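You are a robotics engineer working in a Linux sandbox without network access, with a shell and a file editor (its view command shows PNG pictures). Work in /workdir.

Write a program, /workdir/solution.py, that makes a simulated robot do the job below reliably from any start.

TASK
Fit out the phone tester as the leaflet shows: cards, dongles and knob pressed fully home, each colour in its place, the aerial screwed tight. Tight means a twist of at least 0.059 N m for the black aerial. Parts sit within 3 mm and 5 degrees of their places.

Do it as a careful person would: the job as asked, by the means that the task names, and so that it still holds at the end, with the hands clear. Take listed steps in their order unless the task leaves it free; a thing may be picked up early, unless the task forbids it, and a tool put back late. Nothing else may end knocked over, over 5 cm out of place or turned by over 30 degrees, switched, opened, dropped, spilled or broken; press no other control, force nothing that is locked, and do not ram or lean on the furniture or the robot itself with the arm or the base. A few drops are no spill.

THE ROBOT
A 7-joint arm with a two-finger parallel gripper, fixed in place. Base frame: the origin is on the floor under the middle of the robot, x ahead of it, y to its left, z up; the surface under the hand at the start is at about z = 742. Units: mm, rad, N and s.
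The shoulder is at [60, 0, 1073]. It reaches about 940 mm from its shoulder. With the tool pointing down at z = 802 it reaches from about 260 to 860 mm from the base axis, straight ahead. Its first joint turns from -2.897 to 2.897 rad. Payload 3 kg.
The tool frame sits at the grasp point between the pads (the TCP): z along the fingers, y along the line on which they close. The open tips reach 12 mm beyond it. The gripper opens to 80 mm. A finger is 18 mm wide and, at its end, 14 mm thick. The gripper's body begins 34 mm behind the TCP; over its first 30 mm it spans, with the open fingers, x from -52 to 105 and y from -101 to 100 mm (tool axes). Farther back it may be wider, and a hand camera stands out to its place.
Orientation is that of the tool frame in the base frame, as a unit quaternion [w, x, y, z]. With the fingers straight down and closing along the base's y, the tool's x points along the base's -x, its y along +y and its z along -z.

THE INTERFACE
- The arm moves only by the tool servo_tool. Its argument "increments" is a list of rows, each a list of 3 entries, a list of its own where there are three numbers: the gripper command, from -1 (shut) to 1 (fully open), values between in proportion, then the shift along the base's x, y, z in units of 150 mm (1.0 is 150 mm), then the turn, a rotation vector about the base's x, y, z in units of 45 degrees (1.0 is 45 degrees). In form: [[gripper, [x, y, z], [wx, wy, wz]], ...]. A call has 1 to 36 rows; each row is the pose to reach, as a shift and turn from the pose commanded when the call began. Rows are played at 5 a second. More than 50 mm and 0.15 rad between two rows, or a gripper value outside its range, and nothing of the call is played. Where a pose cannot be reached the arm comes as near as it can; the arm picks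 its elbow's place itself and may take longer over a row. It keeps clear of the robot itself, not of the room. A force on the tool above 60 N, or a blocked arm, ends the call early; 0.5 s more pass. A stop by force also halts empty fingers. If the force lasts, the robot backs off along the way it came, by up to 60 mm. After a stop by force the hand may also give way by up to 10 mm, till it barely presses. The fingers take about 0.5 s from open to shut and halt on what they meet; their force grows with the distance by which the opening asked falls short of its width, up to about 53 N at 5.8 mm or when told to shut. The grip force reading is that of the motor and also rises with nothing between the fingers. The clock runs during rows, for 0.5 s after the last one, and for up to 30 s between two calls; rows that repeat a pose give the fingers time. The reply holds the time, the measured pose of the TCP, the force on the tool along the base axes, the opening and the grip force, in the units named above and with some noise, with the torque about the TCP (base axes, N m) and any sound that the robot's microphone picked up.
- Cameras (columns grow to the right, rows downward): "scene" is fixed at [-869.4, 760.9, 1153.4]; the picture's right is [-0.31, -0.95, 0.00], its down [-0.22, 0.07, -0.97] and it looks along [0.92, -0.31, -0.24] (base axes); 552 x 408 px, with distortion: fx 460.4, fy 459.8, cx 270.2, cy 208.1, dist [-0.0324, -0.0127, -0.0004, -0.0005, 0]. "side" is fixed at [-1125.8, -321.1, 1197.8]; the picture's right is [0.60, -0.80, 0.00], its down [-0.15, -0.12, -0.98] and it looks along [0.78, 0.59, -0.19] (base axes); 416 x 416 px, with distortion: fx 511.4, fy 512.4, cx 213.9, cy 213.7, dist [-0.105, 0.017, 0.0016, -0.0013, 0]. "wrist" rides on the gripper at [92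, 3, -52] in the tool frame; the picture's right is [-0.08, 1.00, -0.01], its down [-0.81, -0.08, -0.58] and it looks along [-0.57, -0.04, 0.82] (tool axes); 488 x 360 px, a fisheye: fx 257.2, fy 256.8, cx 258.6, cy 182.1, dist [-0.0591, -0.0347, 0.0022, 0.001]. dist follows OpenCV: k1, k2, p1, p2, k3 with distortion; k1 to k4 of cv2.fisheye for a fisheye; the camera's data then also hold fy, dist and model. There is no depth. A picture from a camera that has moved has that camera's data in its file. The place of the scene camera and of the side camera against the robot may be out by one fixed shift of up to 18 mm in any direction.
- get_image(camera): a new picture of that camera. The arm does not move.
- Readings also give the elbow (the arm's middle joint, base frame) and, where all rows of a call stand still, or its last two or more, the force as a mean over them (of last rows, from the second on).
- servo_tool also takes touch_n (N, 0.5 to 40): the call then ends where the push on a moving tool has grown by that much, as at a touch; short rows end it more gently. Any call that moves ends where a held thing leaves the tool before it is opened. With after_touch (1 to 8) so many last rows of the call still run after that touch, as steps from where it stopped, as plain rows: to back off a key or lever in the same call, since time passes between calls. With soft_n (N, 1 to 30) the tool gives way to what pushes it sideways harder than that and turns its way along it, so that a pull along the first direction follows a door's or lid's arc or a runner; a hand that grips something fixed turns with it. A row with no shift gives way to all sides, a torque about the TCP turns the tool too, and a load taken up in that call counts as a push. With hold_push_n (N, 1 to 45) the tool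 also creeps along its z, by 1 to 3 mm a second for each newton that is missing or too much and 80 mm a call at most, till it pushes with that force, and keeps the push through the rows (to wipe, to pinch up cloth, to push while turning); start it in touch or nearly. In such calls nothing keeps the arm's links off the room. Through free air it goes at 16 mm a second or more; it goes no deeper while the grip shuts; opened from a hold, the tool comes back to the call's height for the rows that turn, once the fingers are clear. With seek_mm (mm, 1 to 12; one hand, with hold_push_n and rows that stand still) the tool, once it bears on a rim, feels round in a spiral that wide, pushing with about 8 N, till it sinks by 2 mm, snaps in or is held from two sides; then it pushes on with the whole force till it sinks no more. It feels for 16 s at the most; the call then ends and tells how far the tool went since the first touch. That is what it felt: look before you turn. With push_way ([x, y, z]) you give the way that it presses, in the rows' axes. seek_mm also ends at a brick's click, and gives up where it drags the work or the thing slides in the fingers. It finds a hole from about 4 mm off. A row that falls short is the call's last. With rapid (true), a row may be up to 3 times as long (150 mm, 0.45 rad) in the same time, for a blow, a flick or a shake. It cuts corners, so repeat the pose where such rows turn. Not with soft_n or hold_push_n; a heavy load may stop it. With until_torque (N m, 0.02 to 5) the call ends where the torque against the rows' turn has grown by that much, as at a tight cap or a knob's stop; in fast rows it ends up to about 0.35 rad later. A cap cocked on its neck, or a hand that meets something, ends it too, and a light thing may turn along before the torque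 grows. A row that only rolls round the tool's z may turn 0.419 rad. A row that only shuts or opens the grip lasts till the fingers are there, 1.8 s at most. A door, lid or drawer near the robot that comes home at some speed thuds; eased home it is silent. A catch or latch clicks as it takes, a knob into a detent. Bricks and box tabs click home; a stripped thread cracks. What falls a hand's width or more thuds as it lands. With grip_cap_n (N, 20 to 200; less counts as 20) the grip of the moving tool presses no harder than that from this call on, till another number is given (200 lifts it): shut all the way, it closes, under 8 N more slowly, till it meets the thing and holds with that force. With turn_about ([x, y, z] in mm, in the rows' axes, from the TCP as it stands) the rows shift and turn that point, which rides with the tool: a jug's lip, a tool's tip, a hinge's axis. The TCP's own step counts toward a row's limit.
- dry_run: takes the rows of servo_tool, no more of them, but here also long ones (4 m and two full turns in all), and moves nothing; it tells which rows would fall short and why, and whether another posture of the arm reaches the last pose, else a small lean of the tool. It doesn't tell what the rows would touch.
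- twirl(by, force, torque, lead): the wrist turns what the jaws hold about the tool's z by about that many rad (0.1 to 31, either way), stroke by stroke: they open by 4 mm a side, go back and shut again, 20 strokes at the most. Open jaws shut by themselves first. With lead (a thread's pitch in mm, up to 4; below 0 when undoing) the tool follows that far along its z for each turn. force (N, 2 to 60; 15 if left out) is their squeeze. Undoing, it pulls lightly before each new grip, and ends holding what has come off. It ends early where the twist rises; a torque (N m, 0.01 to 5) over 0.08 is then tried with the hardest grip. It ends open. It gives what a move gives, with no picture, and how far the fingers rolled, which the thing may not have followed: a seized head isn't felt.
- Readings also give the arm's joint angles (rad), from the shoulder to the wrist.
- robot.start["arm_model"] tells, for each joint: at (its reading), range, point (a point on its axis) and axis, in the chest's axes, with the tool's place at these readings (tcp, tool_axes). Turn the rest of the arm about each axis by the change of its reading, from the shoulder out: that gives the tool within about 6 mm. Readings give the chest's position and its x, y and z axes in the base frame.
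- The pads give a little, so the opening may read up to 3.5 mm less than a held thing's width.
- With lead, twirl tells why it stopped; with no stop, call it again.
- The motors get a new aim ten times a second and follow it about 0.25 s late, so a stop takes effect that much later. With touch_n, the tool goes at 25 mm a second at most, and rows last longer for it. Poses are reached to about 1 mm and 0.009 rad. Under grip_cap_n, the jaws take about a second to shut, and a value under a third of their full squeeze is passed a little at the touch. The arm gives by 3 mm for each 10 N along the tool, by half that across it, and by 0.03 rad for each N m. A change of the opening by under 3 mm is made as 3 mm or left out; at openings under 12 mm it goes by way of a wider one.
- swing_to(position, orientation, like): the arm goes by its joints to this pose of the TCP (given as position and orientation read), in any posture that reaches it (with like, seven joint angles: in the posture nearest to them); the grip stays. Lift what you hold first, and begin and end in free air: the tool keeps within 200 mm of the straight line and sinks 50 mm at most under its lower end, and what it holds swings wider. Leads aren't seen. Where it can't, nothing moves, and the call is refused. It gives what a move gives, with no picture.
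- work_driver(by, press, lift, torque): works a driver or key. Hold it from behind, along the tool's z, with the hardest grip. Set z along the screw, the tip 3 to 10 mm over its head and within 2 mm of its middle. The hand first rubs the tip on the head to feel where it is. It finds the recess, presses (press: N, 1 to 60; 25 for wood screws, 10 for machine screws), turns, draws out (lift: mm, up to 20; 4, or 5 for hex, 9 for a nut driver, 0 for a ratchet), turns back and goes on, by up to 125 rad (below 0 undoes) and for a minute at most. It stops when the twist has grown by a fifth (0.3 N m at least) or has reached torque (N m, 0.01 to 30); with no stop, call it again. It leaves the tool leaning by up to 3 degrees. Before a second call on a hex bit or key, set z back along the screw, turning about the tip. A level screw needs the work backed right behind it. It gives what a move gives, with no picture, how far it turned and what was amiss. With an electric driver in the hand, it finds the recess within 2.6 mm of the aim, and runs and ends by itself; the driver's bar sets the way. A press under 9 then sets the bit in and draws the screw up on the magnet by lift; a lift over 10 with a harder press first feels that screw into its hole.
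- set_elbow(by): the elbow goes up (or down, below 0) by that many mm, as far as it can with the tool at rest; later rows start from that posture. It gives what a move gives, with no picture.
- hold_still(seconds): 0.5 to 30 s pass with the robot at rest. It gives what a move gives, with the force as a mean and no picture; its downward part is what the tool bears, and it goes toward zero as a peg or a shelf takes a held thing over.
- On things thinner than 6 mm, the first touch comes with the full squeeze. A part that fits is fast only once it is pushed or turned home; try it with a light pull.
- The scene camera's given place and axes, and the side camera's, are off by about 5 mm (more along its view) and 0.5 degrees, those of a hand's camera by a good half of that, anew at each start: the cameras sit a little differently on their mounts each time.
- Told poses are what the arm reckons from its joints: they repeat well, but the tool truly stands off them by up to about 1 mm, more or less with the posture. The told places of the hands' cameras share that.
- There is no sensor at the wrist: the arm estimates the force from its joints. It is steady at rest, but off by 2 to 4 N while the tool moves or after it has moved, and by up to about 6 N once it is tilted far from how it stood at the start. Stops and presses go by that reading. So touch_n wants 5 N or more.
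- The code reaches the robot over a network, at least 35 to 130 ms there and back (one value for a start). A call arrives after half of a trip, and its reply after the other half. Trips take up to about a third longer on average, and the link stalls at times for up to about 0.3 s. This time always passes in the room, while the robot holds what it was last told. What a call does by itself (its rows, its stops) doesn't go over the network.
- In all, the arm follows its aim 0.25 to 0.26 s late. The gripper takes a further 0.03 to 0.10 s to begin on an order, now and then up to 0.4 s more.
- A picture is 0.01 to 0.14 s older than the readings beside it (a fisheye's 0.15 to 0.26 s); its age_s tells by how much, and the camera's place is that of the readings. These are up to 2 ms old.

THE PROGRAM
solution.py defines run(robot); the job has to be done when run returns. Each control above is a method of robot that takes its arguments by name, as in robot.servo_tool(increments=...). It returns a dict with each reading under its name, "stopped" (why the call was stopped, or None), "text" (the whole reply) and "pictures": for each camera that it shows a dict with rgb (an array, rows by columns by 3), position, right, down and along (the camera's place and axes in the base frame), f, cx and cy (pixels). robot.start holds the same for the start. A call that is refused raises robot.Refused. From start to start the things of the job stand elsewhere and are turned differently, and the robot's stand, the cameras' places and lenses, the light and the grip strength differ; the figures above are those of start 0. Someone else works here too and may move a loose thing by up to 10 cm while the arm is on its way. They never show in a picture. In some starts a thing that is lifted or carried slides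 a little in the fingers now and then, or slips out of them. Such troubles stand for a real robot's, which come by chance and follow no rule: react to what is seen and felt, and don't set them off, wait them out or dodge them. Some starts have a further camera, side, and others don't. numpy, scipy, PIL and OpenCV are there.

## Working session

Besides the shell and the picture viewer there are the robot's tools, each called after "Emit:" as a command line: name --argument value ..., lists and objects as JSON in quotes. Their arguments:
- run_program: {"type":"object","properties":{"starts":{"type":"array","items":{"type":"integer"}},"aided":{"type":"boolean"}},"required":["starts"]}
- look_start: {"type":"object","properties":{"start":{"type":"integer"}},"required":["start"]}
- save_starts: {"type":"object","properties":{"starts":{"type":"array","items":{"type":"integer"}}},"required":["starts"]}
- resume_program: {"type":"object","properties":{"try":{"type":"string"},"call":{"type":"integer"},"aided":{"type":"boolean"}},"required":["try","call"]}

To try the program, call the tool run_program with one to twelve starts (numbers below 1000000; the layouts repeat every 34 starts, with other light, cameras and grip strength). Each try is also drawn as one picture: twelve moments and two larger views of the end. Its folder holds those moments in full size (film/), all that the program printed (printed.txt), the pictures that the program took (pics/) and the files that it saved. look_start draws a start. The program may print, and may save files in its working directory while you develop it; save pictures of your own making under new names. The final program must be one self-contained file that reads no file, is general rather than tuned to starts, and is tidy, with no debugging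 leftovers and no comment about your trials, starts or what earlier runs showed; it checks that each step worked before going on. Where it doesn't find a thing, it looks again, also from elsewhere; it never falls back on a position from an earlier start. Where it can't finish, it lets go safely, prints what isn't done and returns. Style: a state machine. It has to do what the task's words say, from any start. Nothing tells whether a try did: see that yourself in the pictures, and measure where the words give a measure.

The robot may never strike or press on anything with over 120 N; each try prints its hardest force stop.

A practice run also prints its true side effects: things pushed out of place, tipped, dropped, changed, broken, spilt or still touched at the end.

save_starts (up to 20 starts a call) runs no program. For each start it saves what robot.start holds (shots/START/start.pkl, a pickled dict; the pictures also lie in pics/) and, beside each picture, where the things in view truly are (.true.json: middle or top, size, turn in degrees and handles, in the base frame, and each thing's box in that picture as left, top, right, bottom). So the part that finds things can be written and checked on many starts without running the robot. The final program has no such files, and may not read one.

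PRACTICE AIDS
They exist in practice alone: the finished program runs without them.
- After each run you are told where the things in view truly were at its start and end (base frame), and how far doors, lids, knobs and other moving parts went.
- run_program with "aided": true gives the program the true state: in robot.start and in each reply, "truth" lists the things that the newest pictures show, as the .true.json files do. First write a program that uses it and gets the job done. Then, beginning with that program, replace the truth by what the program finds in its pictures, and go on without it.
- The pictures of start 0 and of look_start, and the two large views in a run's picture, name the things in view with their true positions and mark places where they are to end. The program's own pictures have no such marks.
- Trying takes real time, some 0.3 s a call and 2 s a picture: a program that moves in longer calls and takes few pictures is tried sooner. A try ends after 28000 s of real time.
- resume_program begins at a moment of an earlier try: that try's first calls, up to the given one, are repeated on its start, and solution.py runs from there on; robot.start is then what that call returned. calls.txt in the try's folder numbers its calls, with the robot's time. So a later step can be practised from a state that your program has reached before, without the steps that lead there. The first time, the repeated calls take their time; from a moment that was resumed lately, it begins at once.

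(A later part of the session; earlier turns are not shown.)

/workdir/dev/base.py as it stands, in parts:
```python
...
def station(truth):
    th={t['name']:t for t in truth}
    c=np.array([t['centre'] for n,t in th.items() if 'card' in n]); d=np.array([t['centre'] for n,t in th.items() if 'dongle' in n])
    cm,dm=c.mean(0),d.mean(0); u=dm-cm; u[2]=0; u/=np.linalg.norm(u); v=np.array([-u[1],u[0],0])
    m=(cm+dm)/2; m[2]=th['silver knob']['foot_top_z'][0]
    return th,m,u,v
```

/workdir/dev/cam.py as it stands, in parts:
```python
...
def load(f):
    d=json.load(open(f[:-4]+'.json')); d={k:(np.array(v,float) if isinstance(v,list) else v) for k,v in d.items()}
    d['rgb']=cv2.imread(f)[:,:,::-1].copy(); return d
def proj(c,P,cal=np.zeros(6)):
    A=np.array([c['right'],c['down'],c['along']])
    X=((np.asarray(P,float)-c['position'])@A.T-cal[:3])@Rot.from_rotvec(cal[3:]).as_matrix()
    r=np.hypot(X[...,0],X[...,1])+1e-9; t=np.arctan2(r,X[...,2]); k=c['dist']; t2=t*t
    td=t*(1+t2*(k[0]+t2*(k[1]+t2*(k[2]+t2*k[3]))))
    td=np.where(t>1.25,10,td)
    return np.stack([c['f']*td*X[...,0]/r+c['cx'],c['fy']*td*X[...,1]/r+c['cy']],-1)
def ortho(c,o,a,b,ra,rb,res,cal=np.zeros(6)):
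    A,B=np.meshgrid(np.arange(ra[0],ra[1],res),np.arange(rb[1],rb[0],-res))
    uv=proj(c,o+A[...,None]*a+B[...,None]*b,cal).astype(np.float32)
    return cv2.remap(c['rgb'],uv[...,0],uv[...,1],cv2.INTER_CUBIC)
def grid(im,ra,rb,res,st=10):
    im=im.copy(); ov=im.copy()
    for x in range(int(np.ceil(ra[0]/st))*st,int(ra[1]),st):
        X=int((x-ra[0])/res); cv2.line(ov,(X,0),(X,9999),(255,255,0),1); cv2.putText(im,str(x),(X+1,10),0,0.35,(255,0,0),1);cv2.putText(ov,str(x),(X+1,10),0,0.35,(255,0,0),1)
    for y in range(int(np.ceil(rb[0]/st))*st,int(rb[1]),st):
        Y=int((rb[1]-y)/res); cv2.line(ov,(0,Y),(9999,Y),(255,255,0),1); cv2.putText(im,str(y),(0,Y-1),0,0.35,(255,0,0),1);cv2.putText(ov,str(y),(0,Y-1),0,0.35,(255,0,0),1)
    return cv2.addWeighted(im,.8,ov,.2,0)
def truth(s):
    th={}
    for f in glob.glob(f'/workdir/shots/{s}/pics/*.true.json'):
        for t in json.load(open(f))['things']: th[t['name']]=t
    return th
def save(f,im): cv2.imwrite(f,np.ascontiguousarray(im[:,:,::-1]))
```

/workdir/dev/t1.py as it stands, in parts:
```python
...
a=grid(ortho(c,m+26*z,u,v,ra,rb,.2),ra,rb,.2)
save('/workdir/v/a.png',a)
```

Emit:
run_program --starts '[20,22,3,8]' --aided true

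```text
start 20: the program ran to its end; ended at 72 s after 56 calls; force stops 0; side effects: none; picture: runs/006_start20/film.png
truly, at the start (base frame, mm): green test card middle [83.0, 593.0, 767.0], turned 91.0 degrees; red test card middle [84.0, 548.0, 767.0], turned -89.0 degrees; black test card middle [84.0, 501.0, 767.0], turned -89.0 degrees; blue test card middle [82.0, 640.0, 767.0], turned -89.0 degrees; yellow dongle middle [453.0, 601.0, 770.0], turned 91.0 degrees; orange dongle middle [452.0, 647.0, 770.0], turned 91.0 degrees; white dongle middle [454.0, 508.0, 770.0], turned 91.0 degrees; purple dongle middle [453.0, 554.0, 770.0], turned 91.0 degrees; black aerial middle [310.0, 455.0, 782.0], turned 1.0 degrees; silver knob middle [338.0, 400.0, 746.0], turned -155.0 degrees
truly, at the end (base frame, mm): green test card middle [83.0, 593.0, 767.0], turned 91.0 degrees; red test card middle [84.0, 548.0, 767.0], turned -89.0 degrees; black test card middle [84.0, 501.0, 767.0], turned -89.0 degrees; blue test card middle [82.0, 640.0, 767.0], turned -89.0 degrees; yellow dongle middle [453.0, 601.0, 770.0], turned 91.0 degrees; orange dongle middle [452.0, 647.0, 770.0], turned 91.0 degrees; white dongle middle [454.0, 508.0, 770.0], turned 91.0 degrees; purple dongle middle [453.0, 554.0, 770.0], turned 91.0 degrees; black aerial middle [310.0, 455.0, 782.0], turned 1.0 degrees; silver knob middle [338.0, 400.0, 746.0], turned -155.0 degrees; duster middle [623.0, 581.0, 759.0], its own corners [[656.0, 593.0, 739.0], [594.0, 664.0, 740.0], [647.0, 652.0, 759.0], [652.0, 480.0, 739.0]], 19% lying open; tester leaflet middle [316.0, 803.0, 879.0], turned -8.0 degrees
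{'stopped': None, 'text': 'would fall short: row 2 (row 2: the arm is stretched; short by 328.0 mm and 0.0 rad; no clear posture reaches the last pose from here)', 'would fall short': 'row 2 (row 2: the arm is stretched; short by 328.0 mm and 0.0 rad; no clear posture reaches the last pose from here)', 'truth': [{'name': 'green test card', 'centre': [83.0, 593.0, 767.0], 'size': [7.0, 40.0, 49.0], 'yaw': 91.0, 'tilt': 1, 'foot_top_z': [742.0, 792.0]}, {'name': 'red test card', 'centre': [84.0, 548.0, 767.0], 'size': [7.0, 40.0, 49.0], 'yaw': -89.0, 'tilt': 1, 'foot_top_z': [742.0, 792.0]}, {'name': 'black test card', 'centre': [84.0, 501.0, 767.0], 'size': [7.0, 40.0, 49.0], 'yaw': -89.0, 'tilt': 1, 'foot_top_z': [742.0, 792.0]}, {'name': 'blue test card', 'centre': [82.0, 640.0, 767.0], 'size': [7.0, 40.0, 49.0], 'yaw': -89.0, 'tilt': 1, 'foot_top_z': [742.0, 792.0]}, {'name': 'yellow dongle', 'centre': [453.0, 601.0, 770.0], 'size': [9.0, 18.0, 50.0], 'yaw': 91.0, 'tilt': 0, 'foot_top_z': [745.0, 794.0]}, {'name': 'orange dongle', 'centre': [452.0, 647.0, 770.0], 'size': [9.0, 18.0, 50.0], 'yaw': 91.0, 'tilt': 0, 'foot_top_z': [745.0, 794.0]}, {'name': 'white dongle', 'centre': [454.0, 508.0, 770.0], 'size': [9.0, 18.0, 50.0], 'yaw': 91.0, 'tilt': 0, 'foot_top_z': [745.0, 794.0]}, {'name': 'purple dongle', 'centre': [453.0, 554.0, 770.0], 'size': [9.0, 18.0, 50.0], 'yaw': 91.0, 'tilt': 0, 'foot_top_z': [745.0, 794.0]}, {'name': 'black aerial', 'centre': [310.0, 455.0, 782.0], 'size': [14.0, 14.0, 78.0], 'yaw': 1.0, 'tilt': 0, 'foot_top_z': [743.0, 822.0]}, {'name': 'silver knob', 'centre': [338.0, 400.0, 746.0], 'size': [22.0, 22.0, 16.0], 'yaw': -155.0, 'tilt': 0, 'foot_top_z': [738.0, 754.0]}, {'name': 'duster', 'centre': [623.0, 581.0, 759.0], 'corners': [[647.0, 652.0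, 759.0], [594.0, 664.0, 740.0], [626.0, 493.0, 772.0], [668.0, 496.0, 748.0]], 'top_z': 787.0, 'own_corners': [[656.0, 593.0, 739.0], [594.0, 664.0, 740.0], [647.0, 652.0, 759.0], [652.0, 480.0, 739.0]], 'lies_open': 0.19}, {'name': 'tester leaflet', 'centre': [316.0, 803.0, 879.0], 'size': [447.0, 205.0, 282.0], 'yaw': -8.0, 'tilt': 0, 'foot_top_z': [738.0, 1020.0]}], 'pictures': {}}

start 22: the program ran to its end; ended at 73 s after 56 calls; force stops 0; side effects: none; picture: runs/006_start22/film.png
truly, at the start (base frame, mm): green test card middle [288.0, 627.0, 765.0], turned 77.0 degrees; red test card middle [265.0, 530.0, 765.0], turned 77.0 degrees; black test card middle [299.0, 676.0, 765.0], turned -103.0 degrees; blue test card middle [276.0, 579.0, 765.0], turned 77.0 degrees; yellow dongle middle [659.0, 591.0, 768.0], turned 77.0 degrees; purple dongle middle [637.0, 494.0, 768.0], turned 77.0 degrees; white dongle middle [625.0, 446.0, 768.0], turned 77.0 degrees; orange dongle middle [648.0, 543.0, 768.0], turned 77.0 degrees; black aerial middle [474.0, 435.0, 782.0], turned -13.0 degrees; silver knob middle [418.0, 445.0, 743.0], turned -175.0 degrees
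truly, at the end (base frame, mm): green test card middle [288.0, 627.0, 765.0], turned 77.0 degrees; red test card middle [265.0, 530.0, 765.0], turned 77.0 degrees; black test card middle [299.0, 676.0, 765.0], turned -103.0 degrees; blue test card middle [276.0, 579.0, 765.0], turned 77.0 degrees; yellow dongle middle [659.0, 591.0, 768.0], turned 77.0 degrees; purple dongle middle [637.0, 494.0, 768.0], turned 77.0 degrees; white dongle middle [625.0, 446.0, 768.0], turned 77.0 degrees; orange dongle middle [648.0, 543.0, 768.0], turned 77.0 degrees; black aerial middle [536.0, 393.0, 741.0], turned 117.0 degrees; silver knob middle [418.0, 445.0, 743.0], turned -175.0 degrees; tester leaflet middle [491.0, 837.0, 859.0], turned -13.0 degrees; duster middle [808.0, 481.0, 755.0], its own corners [[843.0, 484.0, 735.0], [800.0, 568.0, 736.0], [849.0, 544.0, 755.0], [812.0, 376.0, 735.0]], 19% lying open
{'stopped': None, 'text': 'would fall short: row 2 (row 2: the arm is stretched; short by 432.0 mm and 0.0 rad; no clear posture reaches the last pose from here)', 'would fall short': 'row 2 (row 2: the arm is stretched; short by 432.0 mm and 0.0 rad; no clear posture reaches the last pose from here)', 'truth': [{'name': 'green test card', 'centre': [288.0, 627.0, 765.0], 'size': [8.0, 43.0, 53.0], 'yaw': 77.0, 'tilt': 1, 'foot_top_z': [738.0, 792.0]}, {'name': 'red test card', 'centre': [265.0, 530.0, 765.0], 'size': [8.0, 43.0, 53.0], 'yaw': 77.0, 'tilt': 1, 'foot_top_z': [738.0, 792.0]}, {'name': 'black test card', 'centre': [299.0, 676.0, 765.0], 'size': [8.0, 43.0, 53.0], 'yaw': -103.0, 'tilt': 1, 'foot_top_z': [738.0, 792.0]}, {'name': 'blue test card', 'centre': [276.0, 579.0, 765.0], 'size': [8.0, 43.0, 53.0], 'yaw': 77.0, 'tilt': 1, 'foot_top_z': [738.0, 792.0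]}, {'name': 'yellow dongle', 'centre': [659.0, 591.0, 768.0], 'size': [10.0, 19.0, 54.0], 'yaw': 77.0, 'tilt': 0, 'foot_top_z': [741.0, 795.0]}, {'name': 'purple dongle', 'centre': [637.0, 494.0, 768.0], 'size': [10.0, 19.0, 54.0], 'yaw': 77.0, 'tilt': 0, 'foot_top_z': [741.0, 795.0]}, {'name': 'white dongle', 'centre': [625.0, 446.0, 768.0], 'size': [10.0, 19.0, 54.0], 'yaw': 77.0, 'tilt': 0, 'foot_top_z': [741.0, 795.0]}, {'name': 'orange dongle', 'centre': [648.0, 543.0, 768.0], 'size': [10.0, 19.0, 54.0], 'yaw': 77.0, 'tilt': 0, 'foot_top_z': [741.0, 795.0]}, {'name': 'black aerial', 'centre': [536.0, 393.0, 741.0], 'size': [15.0, 15.0, 84.0], 'yaw': 117.0, 'tilt': 92, 'foot_top_z': [728.0, 753.0]}, {'name': 'silver knob', 'centre': [418.0, 445.0, 743.0], 'size': [24.0, 24.0, 17.0], 'yaw': -175.0, 'tilt': 0, 'foot_top_z': [734.0, 752.0]}, {'name': 'tester leaflet', 'centre': [491.0, 837.0, 859.0], 'size': [396.0, 182.0, 250.0], 'yaw': -13.0, 'tilt': 0, 'foot_top_z': [734.0, 985.0]}, {'name': 'duster', 'centre': [808.0, 481.0, 755.0], 'corners': [[849.0, 544.0, 755.0], [800.0, 568.0, 736.0], [789.0, 394.0, 768.0], [831.0, 387.0, 744.0]], 'top_z': 783.0, 'own_corners': [[843.0, 484.0, 735.0], [800.0, 568.0, 736.0], [849.0, 544.0, 755.0], [812.0, 376.0, 735.0]], 'lies_open': 0.19}], 'pictures': {}}

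start 3: the program ran to its end; ended at 73 s after 56 calls; force stops 0; side effects: none; picture: runs/006_start3/film.png
truly, at the start (base frame, mm): green test card middle [109.0, 578.0, 764.0], turned 92.0 degrees; red test card middle [110.0, 535.0, 764.0], turned -88.0 degrees; black test card middle [108.0, 621.0, 764.0], turned -88.0 degrees; blue test card middle [112.0, 491.0, 764.0], turned -88.0 degrees; yellow dongle middle [477.0, 632.0, 766.0], turned 92.0 degrees; purple dongle middle [480.0, 546.0, 766.0], turned 92.0 degrees; white dongle middle [481.0, 503.0, 766.0], turned 92.0 degrees; orange dongle middle [479.0, 589.0, 766.0], turned 92.0 degrees; black aerial middle [338.0, 443.0, 778.0], turned 2.0 degrees; silver knob middle [543.0, 479.0, 745.0], turned 60.0 degrees
truly, at the end (base frame, mm): green test card middle [109.0, 578.0, 764.0], turned 92.0 degrees; red test card middle [110.0, 535.0, 764.0], turned -88.0 degrees; black test card middle [108.0, 621.0, 764.0], turned -88.0 degrees; blue test card middle [112.0, 491.0, 764.0], turned -88.0 degrees; yellow dongle middle [477.0, 632.0, 766.0], turned 92.0 degrees; purple dongle middle [480.0, 546.0, 766.0], turned 92.0 degrees; white dongle middle [481.0, 503.0, 766.0], turned 92.0 degrees; orange dongle middle [479.0, 589.0, 766.0], turned 92.0 degrees; black aerial middle [338.0, 443.0, 778.0], turned 2.0 degrees; silver knob middle [543.0, 479.0, 745.0], turned 60.0 degrees; duster middle [650.0, 574.0, 758.0], its own corners [[682.0, 586.0, 738.0], [619.0, 656.0, 738.0], [673.0, 645.0, 758.0], [680.0, 473.0, 738.0]], 19% lying open
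{'stopped': None, 'text': 'would fall short: row 2 (row 2: the arm is stretched; short by 583.0 mm and 0.0 rad; no clear posture reaches the last pose from here)', 'would fall short': 'row 2 (row 2: the arm is stretched; short by 583.0 mm and 0.0 rad; no clear posture reaches the last pose from here)', 'truth': [{'name': 'green test card', 'centre': [109.0, 578.0, 764.0], 'size': [7.0, 38.0, 46.0], 'yaw': 92.0, 'tilt': 1, 'foot_top_z': [741.0, 787.0]}, {'name': 'red test card', 'centre': [110.0, 535.0, 764.0], 'size': [7.0, 38.0, 46.0], 'yaw': -88.0, 'tilt': 1, 'foot_top_z': [741.0, 787.0]}, {'name': 'black test card', 'centre': [108.0, 621.0, 764.0], 'size': [7.0, 38.0, 46.0], 'yaw': -88.0, 'tilt': 1, 'foot_top_z': [741.0, 787.0]}, {'name': 'blue test card', 'centre': [112.0, 491.0, 764.0], 'size': [7.0, 38.0, 46.0], 'yaw': -88.0, 'tilt': 1, 'foot_top_z': [741.0, 787.0]}, {'name': 'yellow dongle', 'centre': [477.0, 632.0, 766.0], 'size': [8.0, 17.0, 46.0], 'yaw': 92.0, 'tilt': 0, 'foot_top_z': [743.0, 790.0]}, {'name': 'purple dongle', 'centre': [480.0, 546.0, 766.0], 'size': [8.0, 17.0, 46.0], 'yaw': 92.0, 'tilt': 0, 'foot_top_z': [743.0, 790.0]}, {'name': 'white dongle', 'centre': [481.0, 503.0, 766.0], 'size': [8.0, 17.0, 46.0], 'yaw': 92.0, 'tilt': 0, 'foot_top_z': [743.0, 790.0]}, {'name': 'orange dongle', 'centre': [479.0, 589.0, 766.0], 'size': [8.0, 17.0, 46.0], 'yaw': 92.0, 'tilt': 0, 'foot_top_z': [743.0, 790.0]}, {'name': 'black aerial', 'centre': [338.0, 443.0, 778.0], 'size': [13.0, 13.0, 73.0], 'yaw': 2.0, 'tilt': 0, 'foot_top_z': [742.0, 815.0]}, {'name': 'silver knob', 'centre': [543.0, 479.0, 745.0], 'size': [21.0, 21.0, 15.0], 'yaw': 60.0, 'tilt': 0, 'foot_top_z': [737.0, 752.0]}, {'name': 'duster', 'centre': [650.0, 574.0, 758.0], 'corners': [[673.0,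 645.0, 758.0], [619.0, 656.0, 738.0], [654.0, 485.0, 771.0], [695.0, 489.0, 747.0]], 'top_z': 786.0, 'own_corners': [[682.0, 586.0, 738.0], [619.0, 656.0, 738.0], [673.0, 645.0, 758.0], [680.0, 473.0, 738.0]], 'lies_open': 0.19}], 'pictures': {}}

start 8: the program ran to its end; ended at 72 s after 56 calls; force stops 0; side effects: none; picture: runs/006_start8/film.png
truly, at the start (base frame, mm): green test card middle [91.0, 588.0, 770.0], turned 101.0 degrees; red test card middle [100.0, 541.0, 770.0], turned 101.0 degrees; black test card middle [83.0, 634.0, 770.0], turned 101.0 degrees; blue test card middle [74.0, 680.0, 770.0], turned -79.0 degrees; yellow dongle middle [464.0, 609.0, 773.0], turned 101.0 degrees; orange dongle middle [446.0, 702.0, 773.0], turned 101.0 degrees; white dongle middle [455.0, 656.0, 773.0], turned 101.0 degrees; purple dongle middle [438.0, 749.0, 773.0], turned 101.0 degrees; black aerial middle [339.0, 532.0, 786.0], turned 4.0 degrees; silver knob middle [450.0, 519.0, 749.0], turned 156.0 degrees; tester leaflet middle [228.0, 879.0, 879.0], turned 11.0 degrees
truly, at the end (base frame, mm): green test card middle [91.0, 588.0, 770.0], turned 101.0 degrees; red test card middle [100.0, 541.0, 770.0], turned 101.0 degrees; black test card middle [83.0, 634.0, 770.0], turned 101.0 degrees; blue test card middle [74.0, 680.0, 770.0], turned -79.0 degrees; yellow dongle middle [464.0, 609.0, 773.0], turned 101.0 degrees; orange dongle middle [446.0, 702.0, 773.0], turned 101.0 degrees; white dongle middle [455.0, 656.0, 773.0], turned 101.0 degrees; purple dongle middle [438.0, 749.0, 773.0], turned 101.0 degrees; black aerial middle [339.0, 532.0, 786.0], turned 4.0 degrees; silver knob middle [450.0, 519.0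, 749.0], turned 156.0 degrees; duster middle [618.0, 712.0, 762.0], its own corners [[648.0, 728.0, 741.0], [575.0, 788.0, 742.0], [630.0, 786.0, 762.0], [663.0, 617.0, 741.0]], 19% lying open; tester leaflet middle [228.0, 879.0, 879.0], turned 11.0 degrees
{'stopped': None, 'text': 'would fall short: row 2 (row 2: the arm is stretched; short by 523.0 mm and 0.0 rad; no clear posture reaches the last pose from here)', 'would fall short': 'row 2 (row 2: the arm is stretched; short by 523.0 mm and 0.0 rad; no clear posture reaches the last pose from here)', 'truth': [{'name': 'green test card', 'centre': [91.0, 588.0, 770.0], 'size': [7.0, 41.0, 50.0], 'yaw': 101.0, 'tilt': 1, 'foot_top_z': [744.0, 795.0]}, {'name': 'red test card', 'centre': [100.0, 541.0, 770.0], 'size': [7.0, 41.0, 50.0], 'yaw': 101.0, 'tilt': 1, 'foot_top_z': [744.0, 795.0]}, {'name': 'black test card', 'centre': [83.0, 634.0, 770.0], 'size': [7.0, 41.0, 50.0], 'yaw': 101.0, 'tilt': 1, 'foot_top_z': [744.0, 795.0]}, {'name': 'blue test card', 'centre': [74.0, 680.0, 770.0], 'size': [7.0, 41.0, 50.0], 'yaw': -79.0, 'tilt': 1, 'foot_top_z': [744.0, 795.0]}, {'name': 'yellow dongle', 'centre': [464.0, 609.0, 773.0], 'size': [9.0, 19.0, 51.0], 'yaw': 101.0, 'tilt': 0, 'foot_top_z': [747.0, 798.0]}, {'name': 'orange dongle', 'centre': [446.0, 702.0, 773.0], 'size': [9.0, 19.0, 51.0], 'yaw': 101.0, 'tilt': 0, 'foot_top_z': [747.0, 798.0]}, {'name': 'white dongle', 'centre': [455.0, 656.0, 773.0], 'size': [9.0, 19.0, 51.0], 'yaw': 101.0, 'tilt': 0, 'foot_top_z': [747.0, 798.0]}, {'name': 'purple dongle', 'centre': [438.0, 749.0, 773.0], 'size': [9.0, 19.0, 51.0], 'yaw': 101.0, 'tilt': 0, 'foot_top_z': [747.0, 798.0]}, {'name': 'black aerial', 'centre': [339.0, 532.0, 786.0], 'size': [14.0, 14.0, 80.0], 'yaw':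 4.0, 'tilt': 0, 'foot_top_z': [746.0, 826.0]}, {'name': 'silver knob', 'centre': [450.0, 519.0, 749.0], 'size': [23.0, 23.0, 16.0], 'yaw': 156.0, 'tilt': 0, 'foot_top_z': [740.0, 757.0]}, {'name': 'duster', 'centre': [618.0, 712.0, 762.0], 'corners': [[630.0, 786.0, 762.0], [575.0, 788.0, 742.0], [635.0, 625.0, 774.0], [676.0, 634.0, 751.0]], 'top_z': 790.0, 'own_corners': [[648.0, 728.0, 741.0], [575.0, 788.0, 742.0], [630.0, 786.0, 762.0], [663.0, 617.0, 741.0]], 'lies_open': 0.19}, {'name': 'tester leaflet', 'centre': [228.0, 879.0, 879.0], 'size': [440.0, 202.0, 278.0], 'yaw': 11.0, 'tilt': 0, 'foot_top_z': [740.0, 1018.0]}], 'pictures': {}}
```

```bash
cd /workdir
cat > dev/t2.py <<'E'
from cam import *
import sys
V=pickle.load(open(f'/workdir/runs/006_start{sys.argv[1]}/views.pkl','rb'))['views']
ims=[cv2.putText(c['rgb'][::-1,::-1].copy(),str(i),(5,20),0,.7,(255,255,0),2) for i,c in enumerate(V) if i in (0,2,3,5,6,7,9,10,11,12,13,15,16,19,21,24)]
save('/workdir/v/a.png',np.vstack([np.hstack(ims[i:i+4]) for i in range(0,16,4)]))
E
cd dev; python3 t2.py 20
```

```text
(no output)
```

View /workdir/v/a.png

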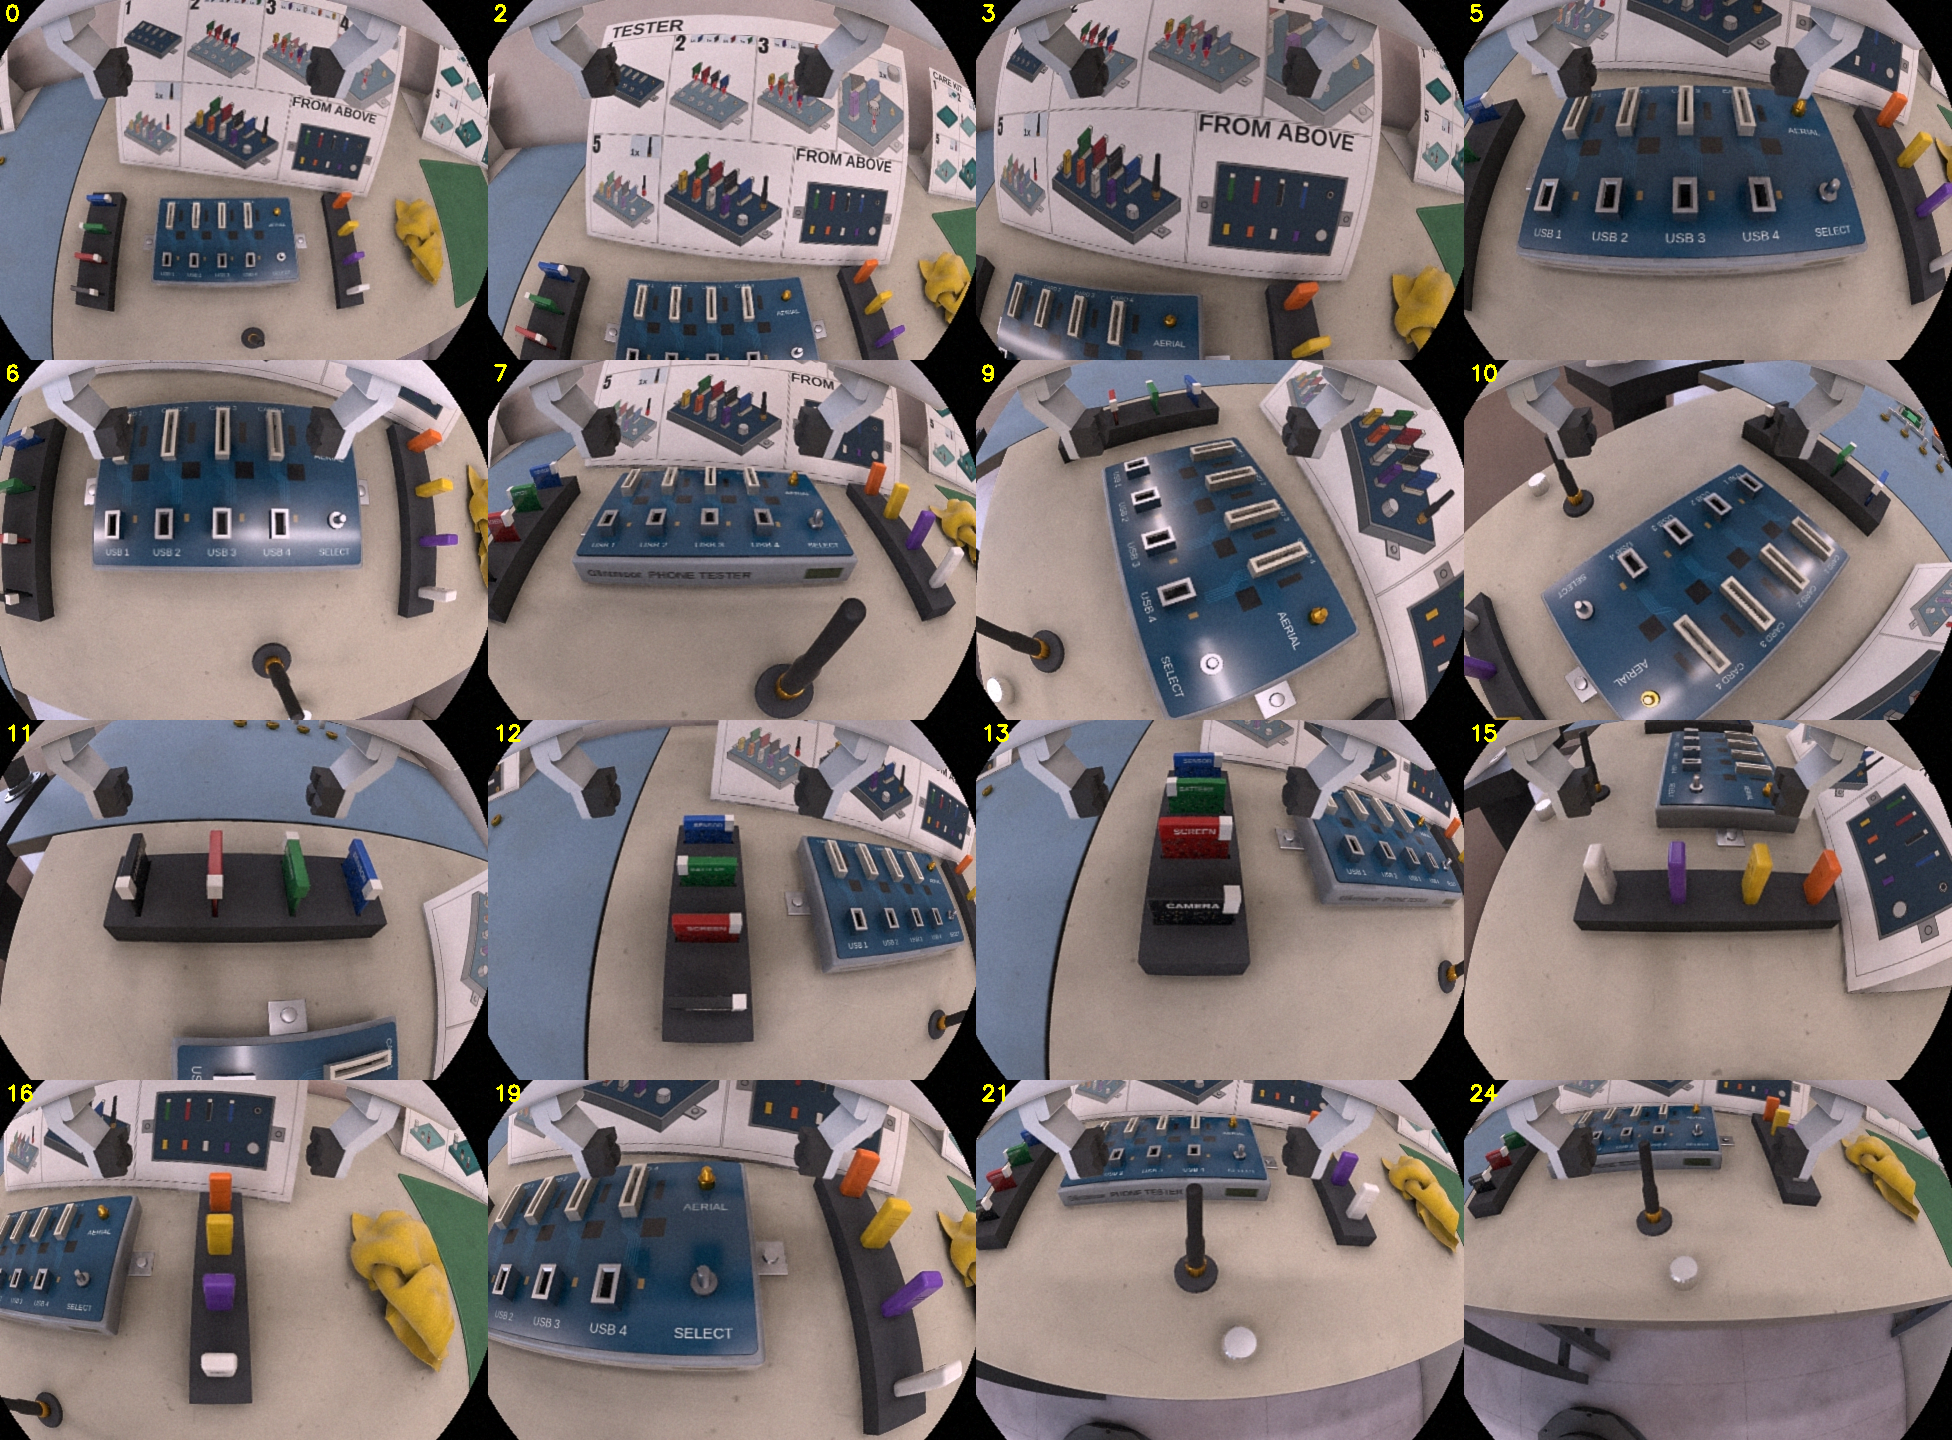

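```bash
cd /workdir/dev; cat > fit0.py <<'E'
from cam import *; from base import station
from scipy.optimize import least_squares
import sys
Z=np.array([0,0,1.])
def rect(cx,cy,z,w,l,n=(3,8)):
    P=[];T=[];O=[]
    for sx in(-1,1):
        for t in np.linspace(-.38,.38,n[1]): P.append([cx+sx*w/2,cy+t*l,z]);T.append([0,1,0]);O.append([sx,0,0])
        for t in np.linspace(-.25,.25,n[0]): P.append([cx+t*w,cy+sx*l/2,z]);T.append([1,0,0]);O.append([0,sx,0])
    return np.array(P,float),np.array(T,float),np.array(O,float)
names='x0 pitch sy sw sl sh uy uw ul uh bw bl cx cy cw cl'.split()
D0=np.array([-76,36,30,9,41,12,-32,11.5,19,10,190,120,-60.5,2,13,12.])
def model(D):
    d=dict(zip(names,D)); out=[]
    for i in range(4):
        x=d['x0']+i*d['pitch']
        out.append(('slot',)+rect(x,d['sy'],d['sh'],d['sw'],d['sl']))
        out.append(('usb',)+rect(x,d['uy'],d['uh'],d['uw'],d['ul'],(3,5)))
        out.append(('chip',)+rect(d['cx']+i*d['pitch'],d['cy'],0,d['cw'],d['cl'],(3,3)))
    out.append(('board',)+rect(0,0,0,d['bw'],d['bl'],(20,15)))
    K=np.concatenate([[o[0]]*len(o[1]) for o in out])
    return (K,)+tuple(np.vstack([o[i] for o in out]) for i in(1,2,3))
def world(q,P): return q[:3]+q[4]*P@Rot.from_euler('z',q[3]).as_matrix().T
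def measure(c,cal,P,T,O,W,reach):
    a=proj(c,P,cal); t=proj(c,P+T,cal)-a; o=proj(c,P+O,cal)-a
    n=np.stack([-t[:,1],t[:,0]],1); n/=np.linalg.norm(n,axis=1)[:,None]+1e-9; n*=np.sign((n*o).sum(1))[:,None]; t=np.stack([-n[:,1],n[:,0]],1)
    s=np.arange(-reach-1,reach+1.01,.25); im=c['rgb'].astype(np.float32); pr=0
    for k in(-1,0,1):
        g=(a[:,None]+s[None,:,None]*n[:,None]+k*t[:,None]).astype(np.float32); pr=pr+cv2.remap(im,g[...,0],g[...,1],cv2.INTER_CUBIC)/3
    g=((pr[:,:-6]-pr[:,6:])*W[:,None]).sum(2); s=s[3:-3]
    i=g[:,1:-1].argmax(1)+1; r=np.arange(len(g)); l,m,h=g[r,i-1],g[r,i],g[r,i+1]
    ok=(m>8)&(m>=l)&(m>=h)&(pr.max(2).min(1)>12)
    off=s[i]+.25*np.clip(.5*(l-h)/(l-2*m+h-1e-9),-1,1)
    return a+off[:,None]*n,n,ok
def template(res):
    im=np.zeros((int(110/res),int(180/res)),np.float32)
    def R(x,y,w,l,v): cv2.rectangle(im,(int((x-w/2+90)/res),int((55-y-l/2)/res)),(int((x+w/2+90)/res),int((55-y+l/2)/res)),v,-1)
    for i in range(4):
        x=-76+36*i; R(x,30,9,41,1);R(x,30,4,36,.2);R(x,-32,11.5,19,1);R(x,-32,6,14,-.3)
    return im
def run(s,sc):
    d=pickle.load(open(f'/workdir/runs/006_start{s}/views.pkl','rb')); th,m,u,v=station(d['truth'])
    V=[c for c in d['views'] if c['tag'] in('t','s')]
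    o=ortho(V[0],m+37*sc*Z,u*sc,v*sc,(-130,130),(-80,110),.5)[...,0].astype(np.float32)
    r=cv2.matchTemplate(o,template(.5),cv2.TM_CCOEFF_NORMED); _,mx,_,l=cv2.minMaxLoc(r)
    q=np.r_[m+sc*((l[0]*.5-40)*u+(55-l[1]*.5)*v+26*Z),np.arctan2(u[1],u[0]),sc]
    D=D0.copy(); cal=np.zeros(6); loc=np.zeros((len(V),6))
    def pts(D,q,c):
        K,P,T,O=model(D); R=Rot.from_euler('z',q[3]).as_matrix()
        near=((c['position']-world(q0,P0))*(O@R.T)).sum(1)>0
        P[(K=='slot')&near,2]=0
        return K,world(q,P),T@R.T,O@R.T,near
    q0=q.copy(); P0=model(D)[1]
    for it,reach in enumerate((7,5,4,3,2,2,2)):
        M=[]
        for j,c in enumerate(V):
            K,P,T,O,near=pts(D,q,c); W=np.array([{'slot':[1,0,0],'usb':[1,0,0],'chip':[1,0,-1],'board':[-1,0,0]}[k] for k in K])
            a,n,ok=measure(c,cal,P,T,O,W,reach); ok&=~((K=='slot')&near); M.append((a,n,ok))
        def res(x,split=False):
            D,q,cal=x[:16],np.r_[x[16:20],sc],x[20:26]; r=[]
            for c,(a,n,ok) in zip(V,M): r.append(((proj(c,pts(D,q,c)[1],cal)-a)*n).sum(1)[ok])
            return r if split else np.concatenate(r)
        x=least_squares(res,np.r_[D,q[:4],cal],loss='cauchy',f_scale=reach/6,x_scale='jac',max_nfev=12).x; D,q,cal=x[:16],np.r_[x[16:20],sc],x[20:26]
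    print(s,' '.join(f'{n}={v:.2f}' for n,v in zip(names,D)))
    print('  pos',((q[:3]-m)@np.array([u,v,Z]).T).round(2),np.degrees(q[3]-q0[3]).round(2),'cal',cal[:3].round(2),np.degrees(cal[3:]).round(2),[np.median(abs(r)).round(2).item() for r in res(x,True)])
    pickle.dump((q,cal),open(f'cal{s}.pkl','wb'))
    if s==20:
        ims=[]
        for j in(1,5):
            c=V[j]; im=cv2.resize(c['rgb'],None,fx=3,fy=3,interpolation=cv2.INTER_CUBIC)
            for p in proj(c,pts(D,q,c)[1],cal): cv2.circle(im,tuple(np.round(p*3+1).astype(int).tolist()),1,(255,0,0),-1)
            ims.append(im[::-1,::-1][200:900])
        save('/workdir/v/a.png',np.vstack(ims))
if __name__=='__main__':
  for s in(20,22,3,8):
    th=truth(s); c=np.array([t['centre'][:2] for n,t in th.items() if 'dongle' in n]); sc=max(np.linalg.norm(a-b) for a in c for b in c)/138; print(sc)
    run(s,sc)
E
time python3 fit0.py
```

```text
1.0073506358302786
20 x0=-75.63 pitch=35.85 sy=29.96 sw=9.33 sl=37.51 sh=9.41 uy=-33.83 uw=11.16 ul=18.69 uh=10.30 bw=191.34 bl=121.73 cx=-60.95 cy=3.80 cw=12.60 cl=12.58
  pos [ 5.32 20.08 26.22] -0.11 cal [-2.64 -2.55 -0.34] [-0.07  0.32 -0.41] [0.15, 0.2, 0.2, 0.18, 0.65, 0.14, 0.12, 0.16, 0.19]
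1.0792237013342179
22 x0=-76.13 pitch=36.06 sy=30.19 sw=9.45 sl=37.80 sh=9.43 uy=-33.97 uw=11.44 ul=18.88 uh=10.12 bw=192.00 bl=122.13 cx=-61.29 cy=3.78 cw=12.62 cl=12.33
  pos [ 5.19 19.72 28.97] 0.05 cal [-2.25 -0.26 -0.32] [0.17 0.1  0.07] [0.2, 0.2, 0.2, 0.27, 0.24, 0.21, 0.1, 0.2, 0.4]
0.9352318884373964
3 x0=-76.37 pitch=36.15 sy=30.01 sw=9.16 sl=37.86 sh=9.37 uy=-34.05 uw=11.24 ul=18.66 uh=10.20 bw=192.77 bl=122.45 cx=-61.49 cy=3.76 cw=12.73 cl=12.48
  pos [ 4.86 20.34 24.48] 0.1 cal [-2.5   1.84 -4.13] [-0.16  0.17  0.15] [0.2, 0.21, 0.19, 0.18, 0.15, 0.17, 0.11, 0.17, 0.25]
1.0318392760189892
8 x0=-75.82 pitch=35.91 sy=30.01 sw=9.16 sl=46.08 sh=9.34 uy=-29.56 uw=11.19 ul=18.63 uh=10.20 bw=191.32 bl=113.29 cx=-61.03 cy=8.01 cw=12.61 cl=12.38
  pos [ 4.9  15.36 26.39] 0.13 cal [-1.73  1.72  2.41] [-0.28  0.22 -0.2 ] [0.17, 0.19, 0.18, 0.33, 0.13, 0.14, 0.1, 0.18, 0.3]
real	0m46.660s
user	0m53.459s
sys	0m0.389s
```

View /workdir/v/a.png

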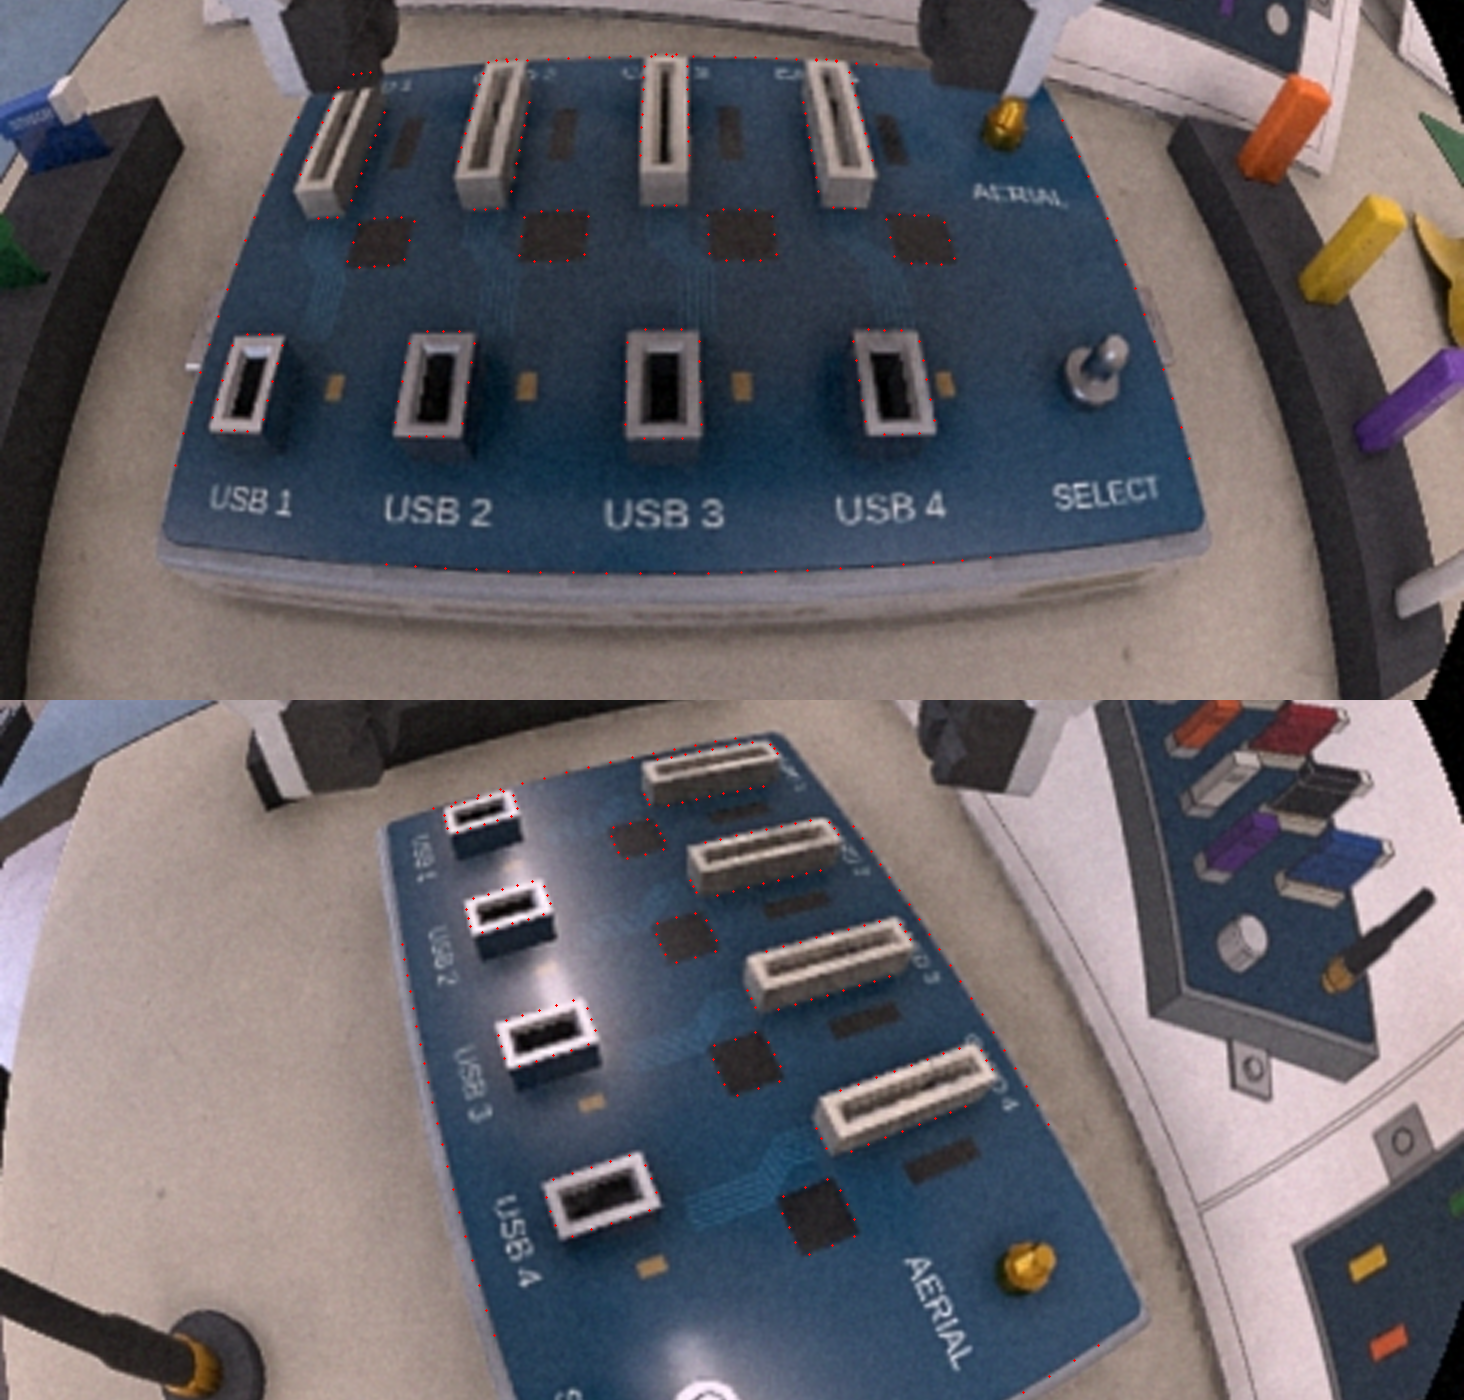

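```bash
cd /workdir/dev
cat > t3.py <<'E'
from cam import *; from base import station
s=20
d=pickle.load(open(f'/workdir/runs/006_start{s}/views.pkl','rb')); V=d['views']; q,cal=pickle.load(open(f'cal{s}.pkl','rb'))
Z=np.array([0,0,1.]); u=np.array([np.cos(q[3]),np.sin(q[3]),0]); v=np.cross(Z,u); T=q[:3]; m=T-5*u-20*v-26.2*Z
def G(i,o,a,b,ra,rb,res=.15): return grid(ortho(V[i],o,a,b,ra,rb,res,cal),ra,rb,res,10)
R=(-36,36)
ims=[G(13,m-185*u-(69+3)*v,u,Z,R,(-5,67)),G(12,m-185*u-69*v+24*Z,u,v,R,R),G(17,m+185*u-(69+4)*v,u,Z,R,(-5,67)),G(16,m+185*u-69*v+18*Z,u,v,R,R),
     G(19,T+76*u-34*v,u,Z,R,(-26,46)),G(20,T+76*u-34*v,v,Z,R,(-26,46)),G(19,T+76*u+34*v,u,Z,R,(-26,46)),G(20,T+76*u+34*v,v,Z,R,(-26,46))]
save('/workdir/v/a.png',np.vstack([np.hstack(ims[i:i+4]) for i in range(0,8,4)]))
E
python3 t3.py
```

```text
(no output)
```

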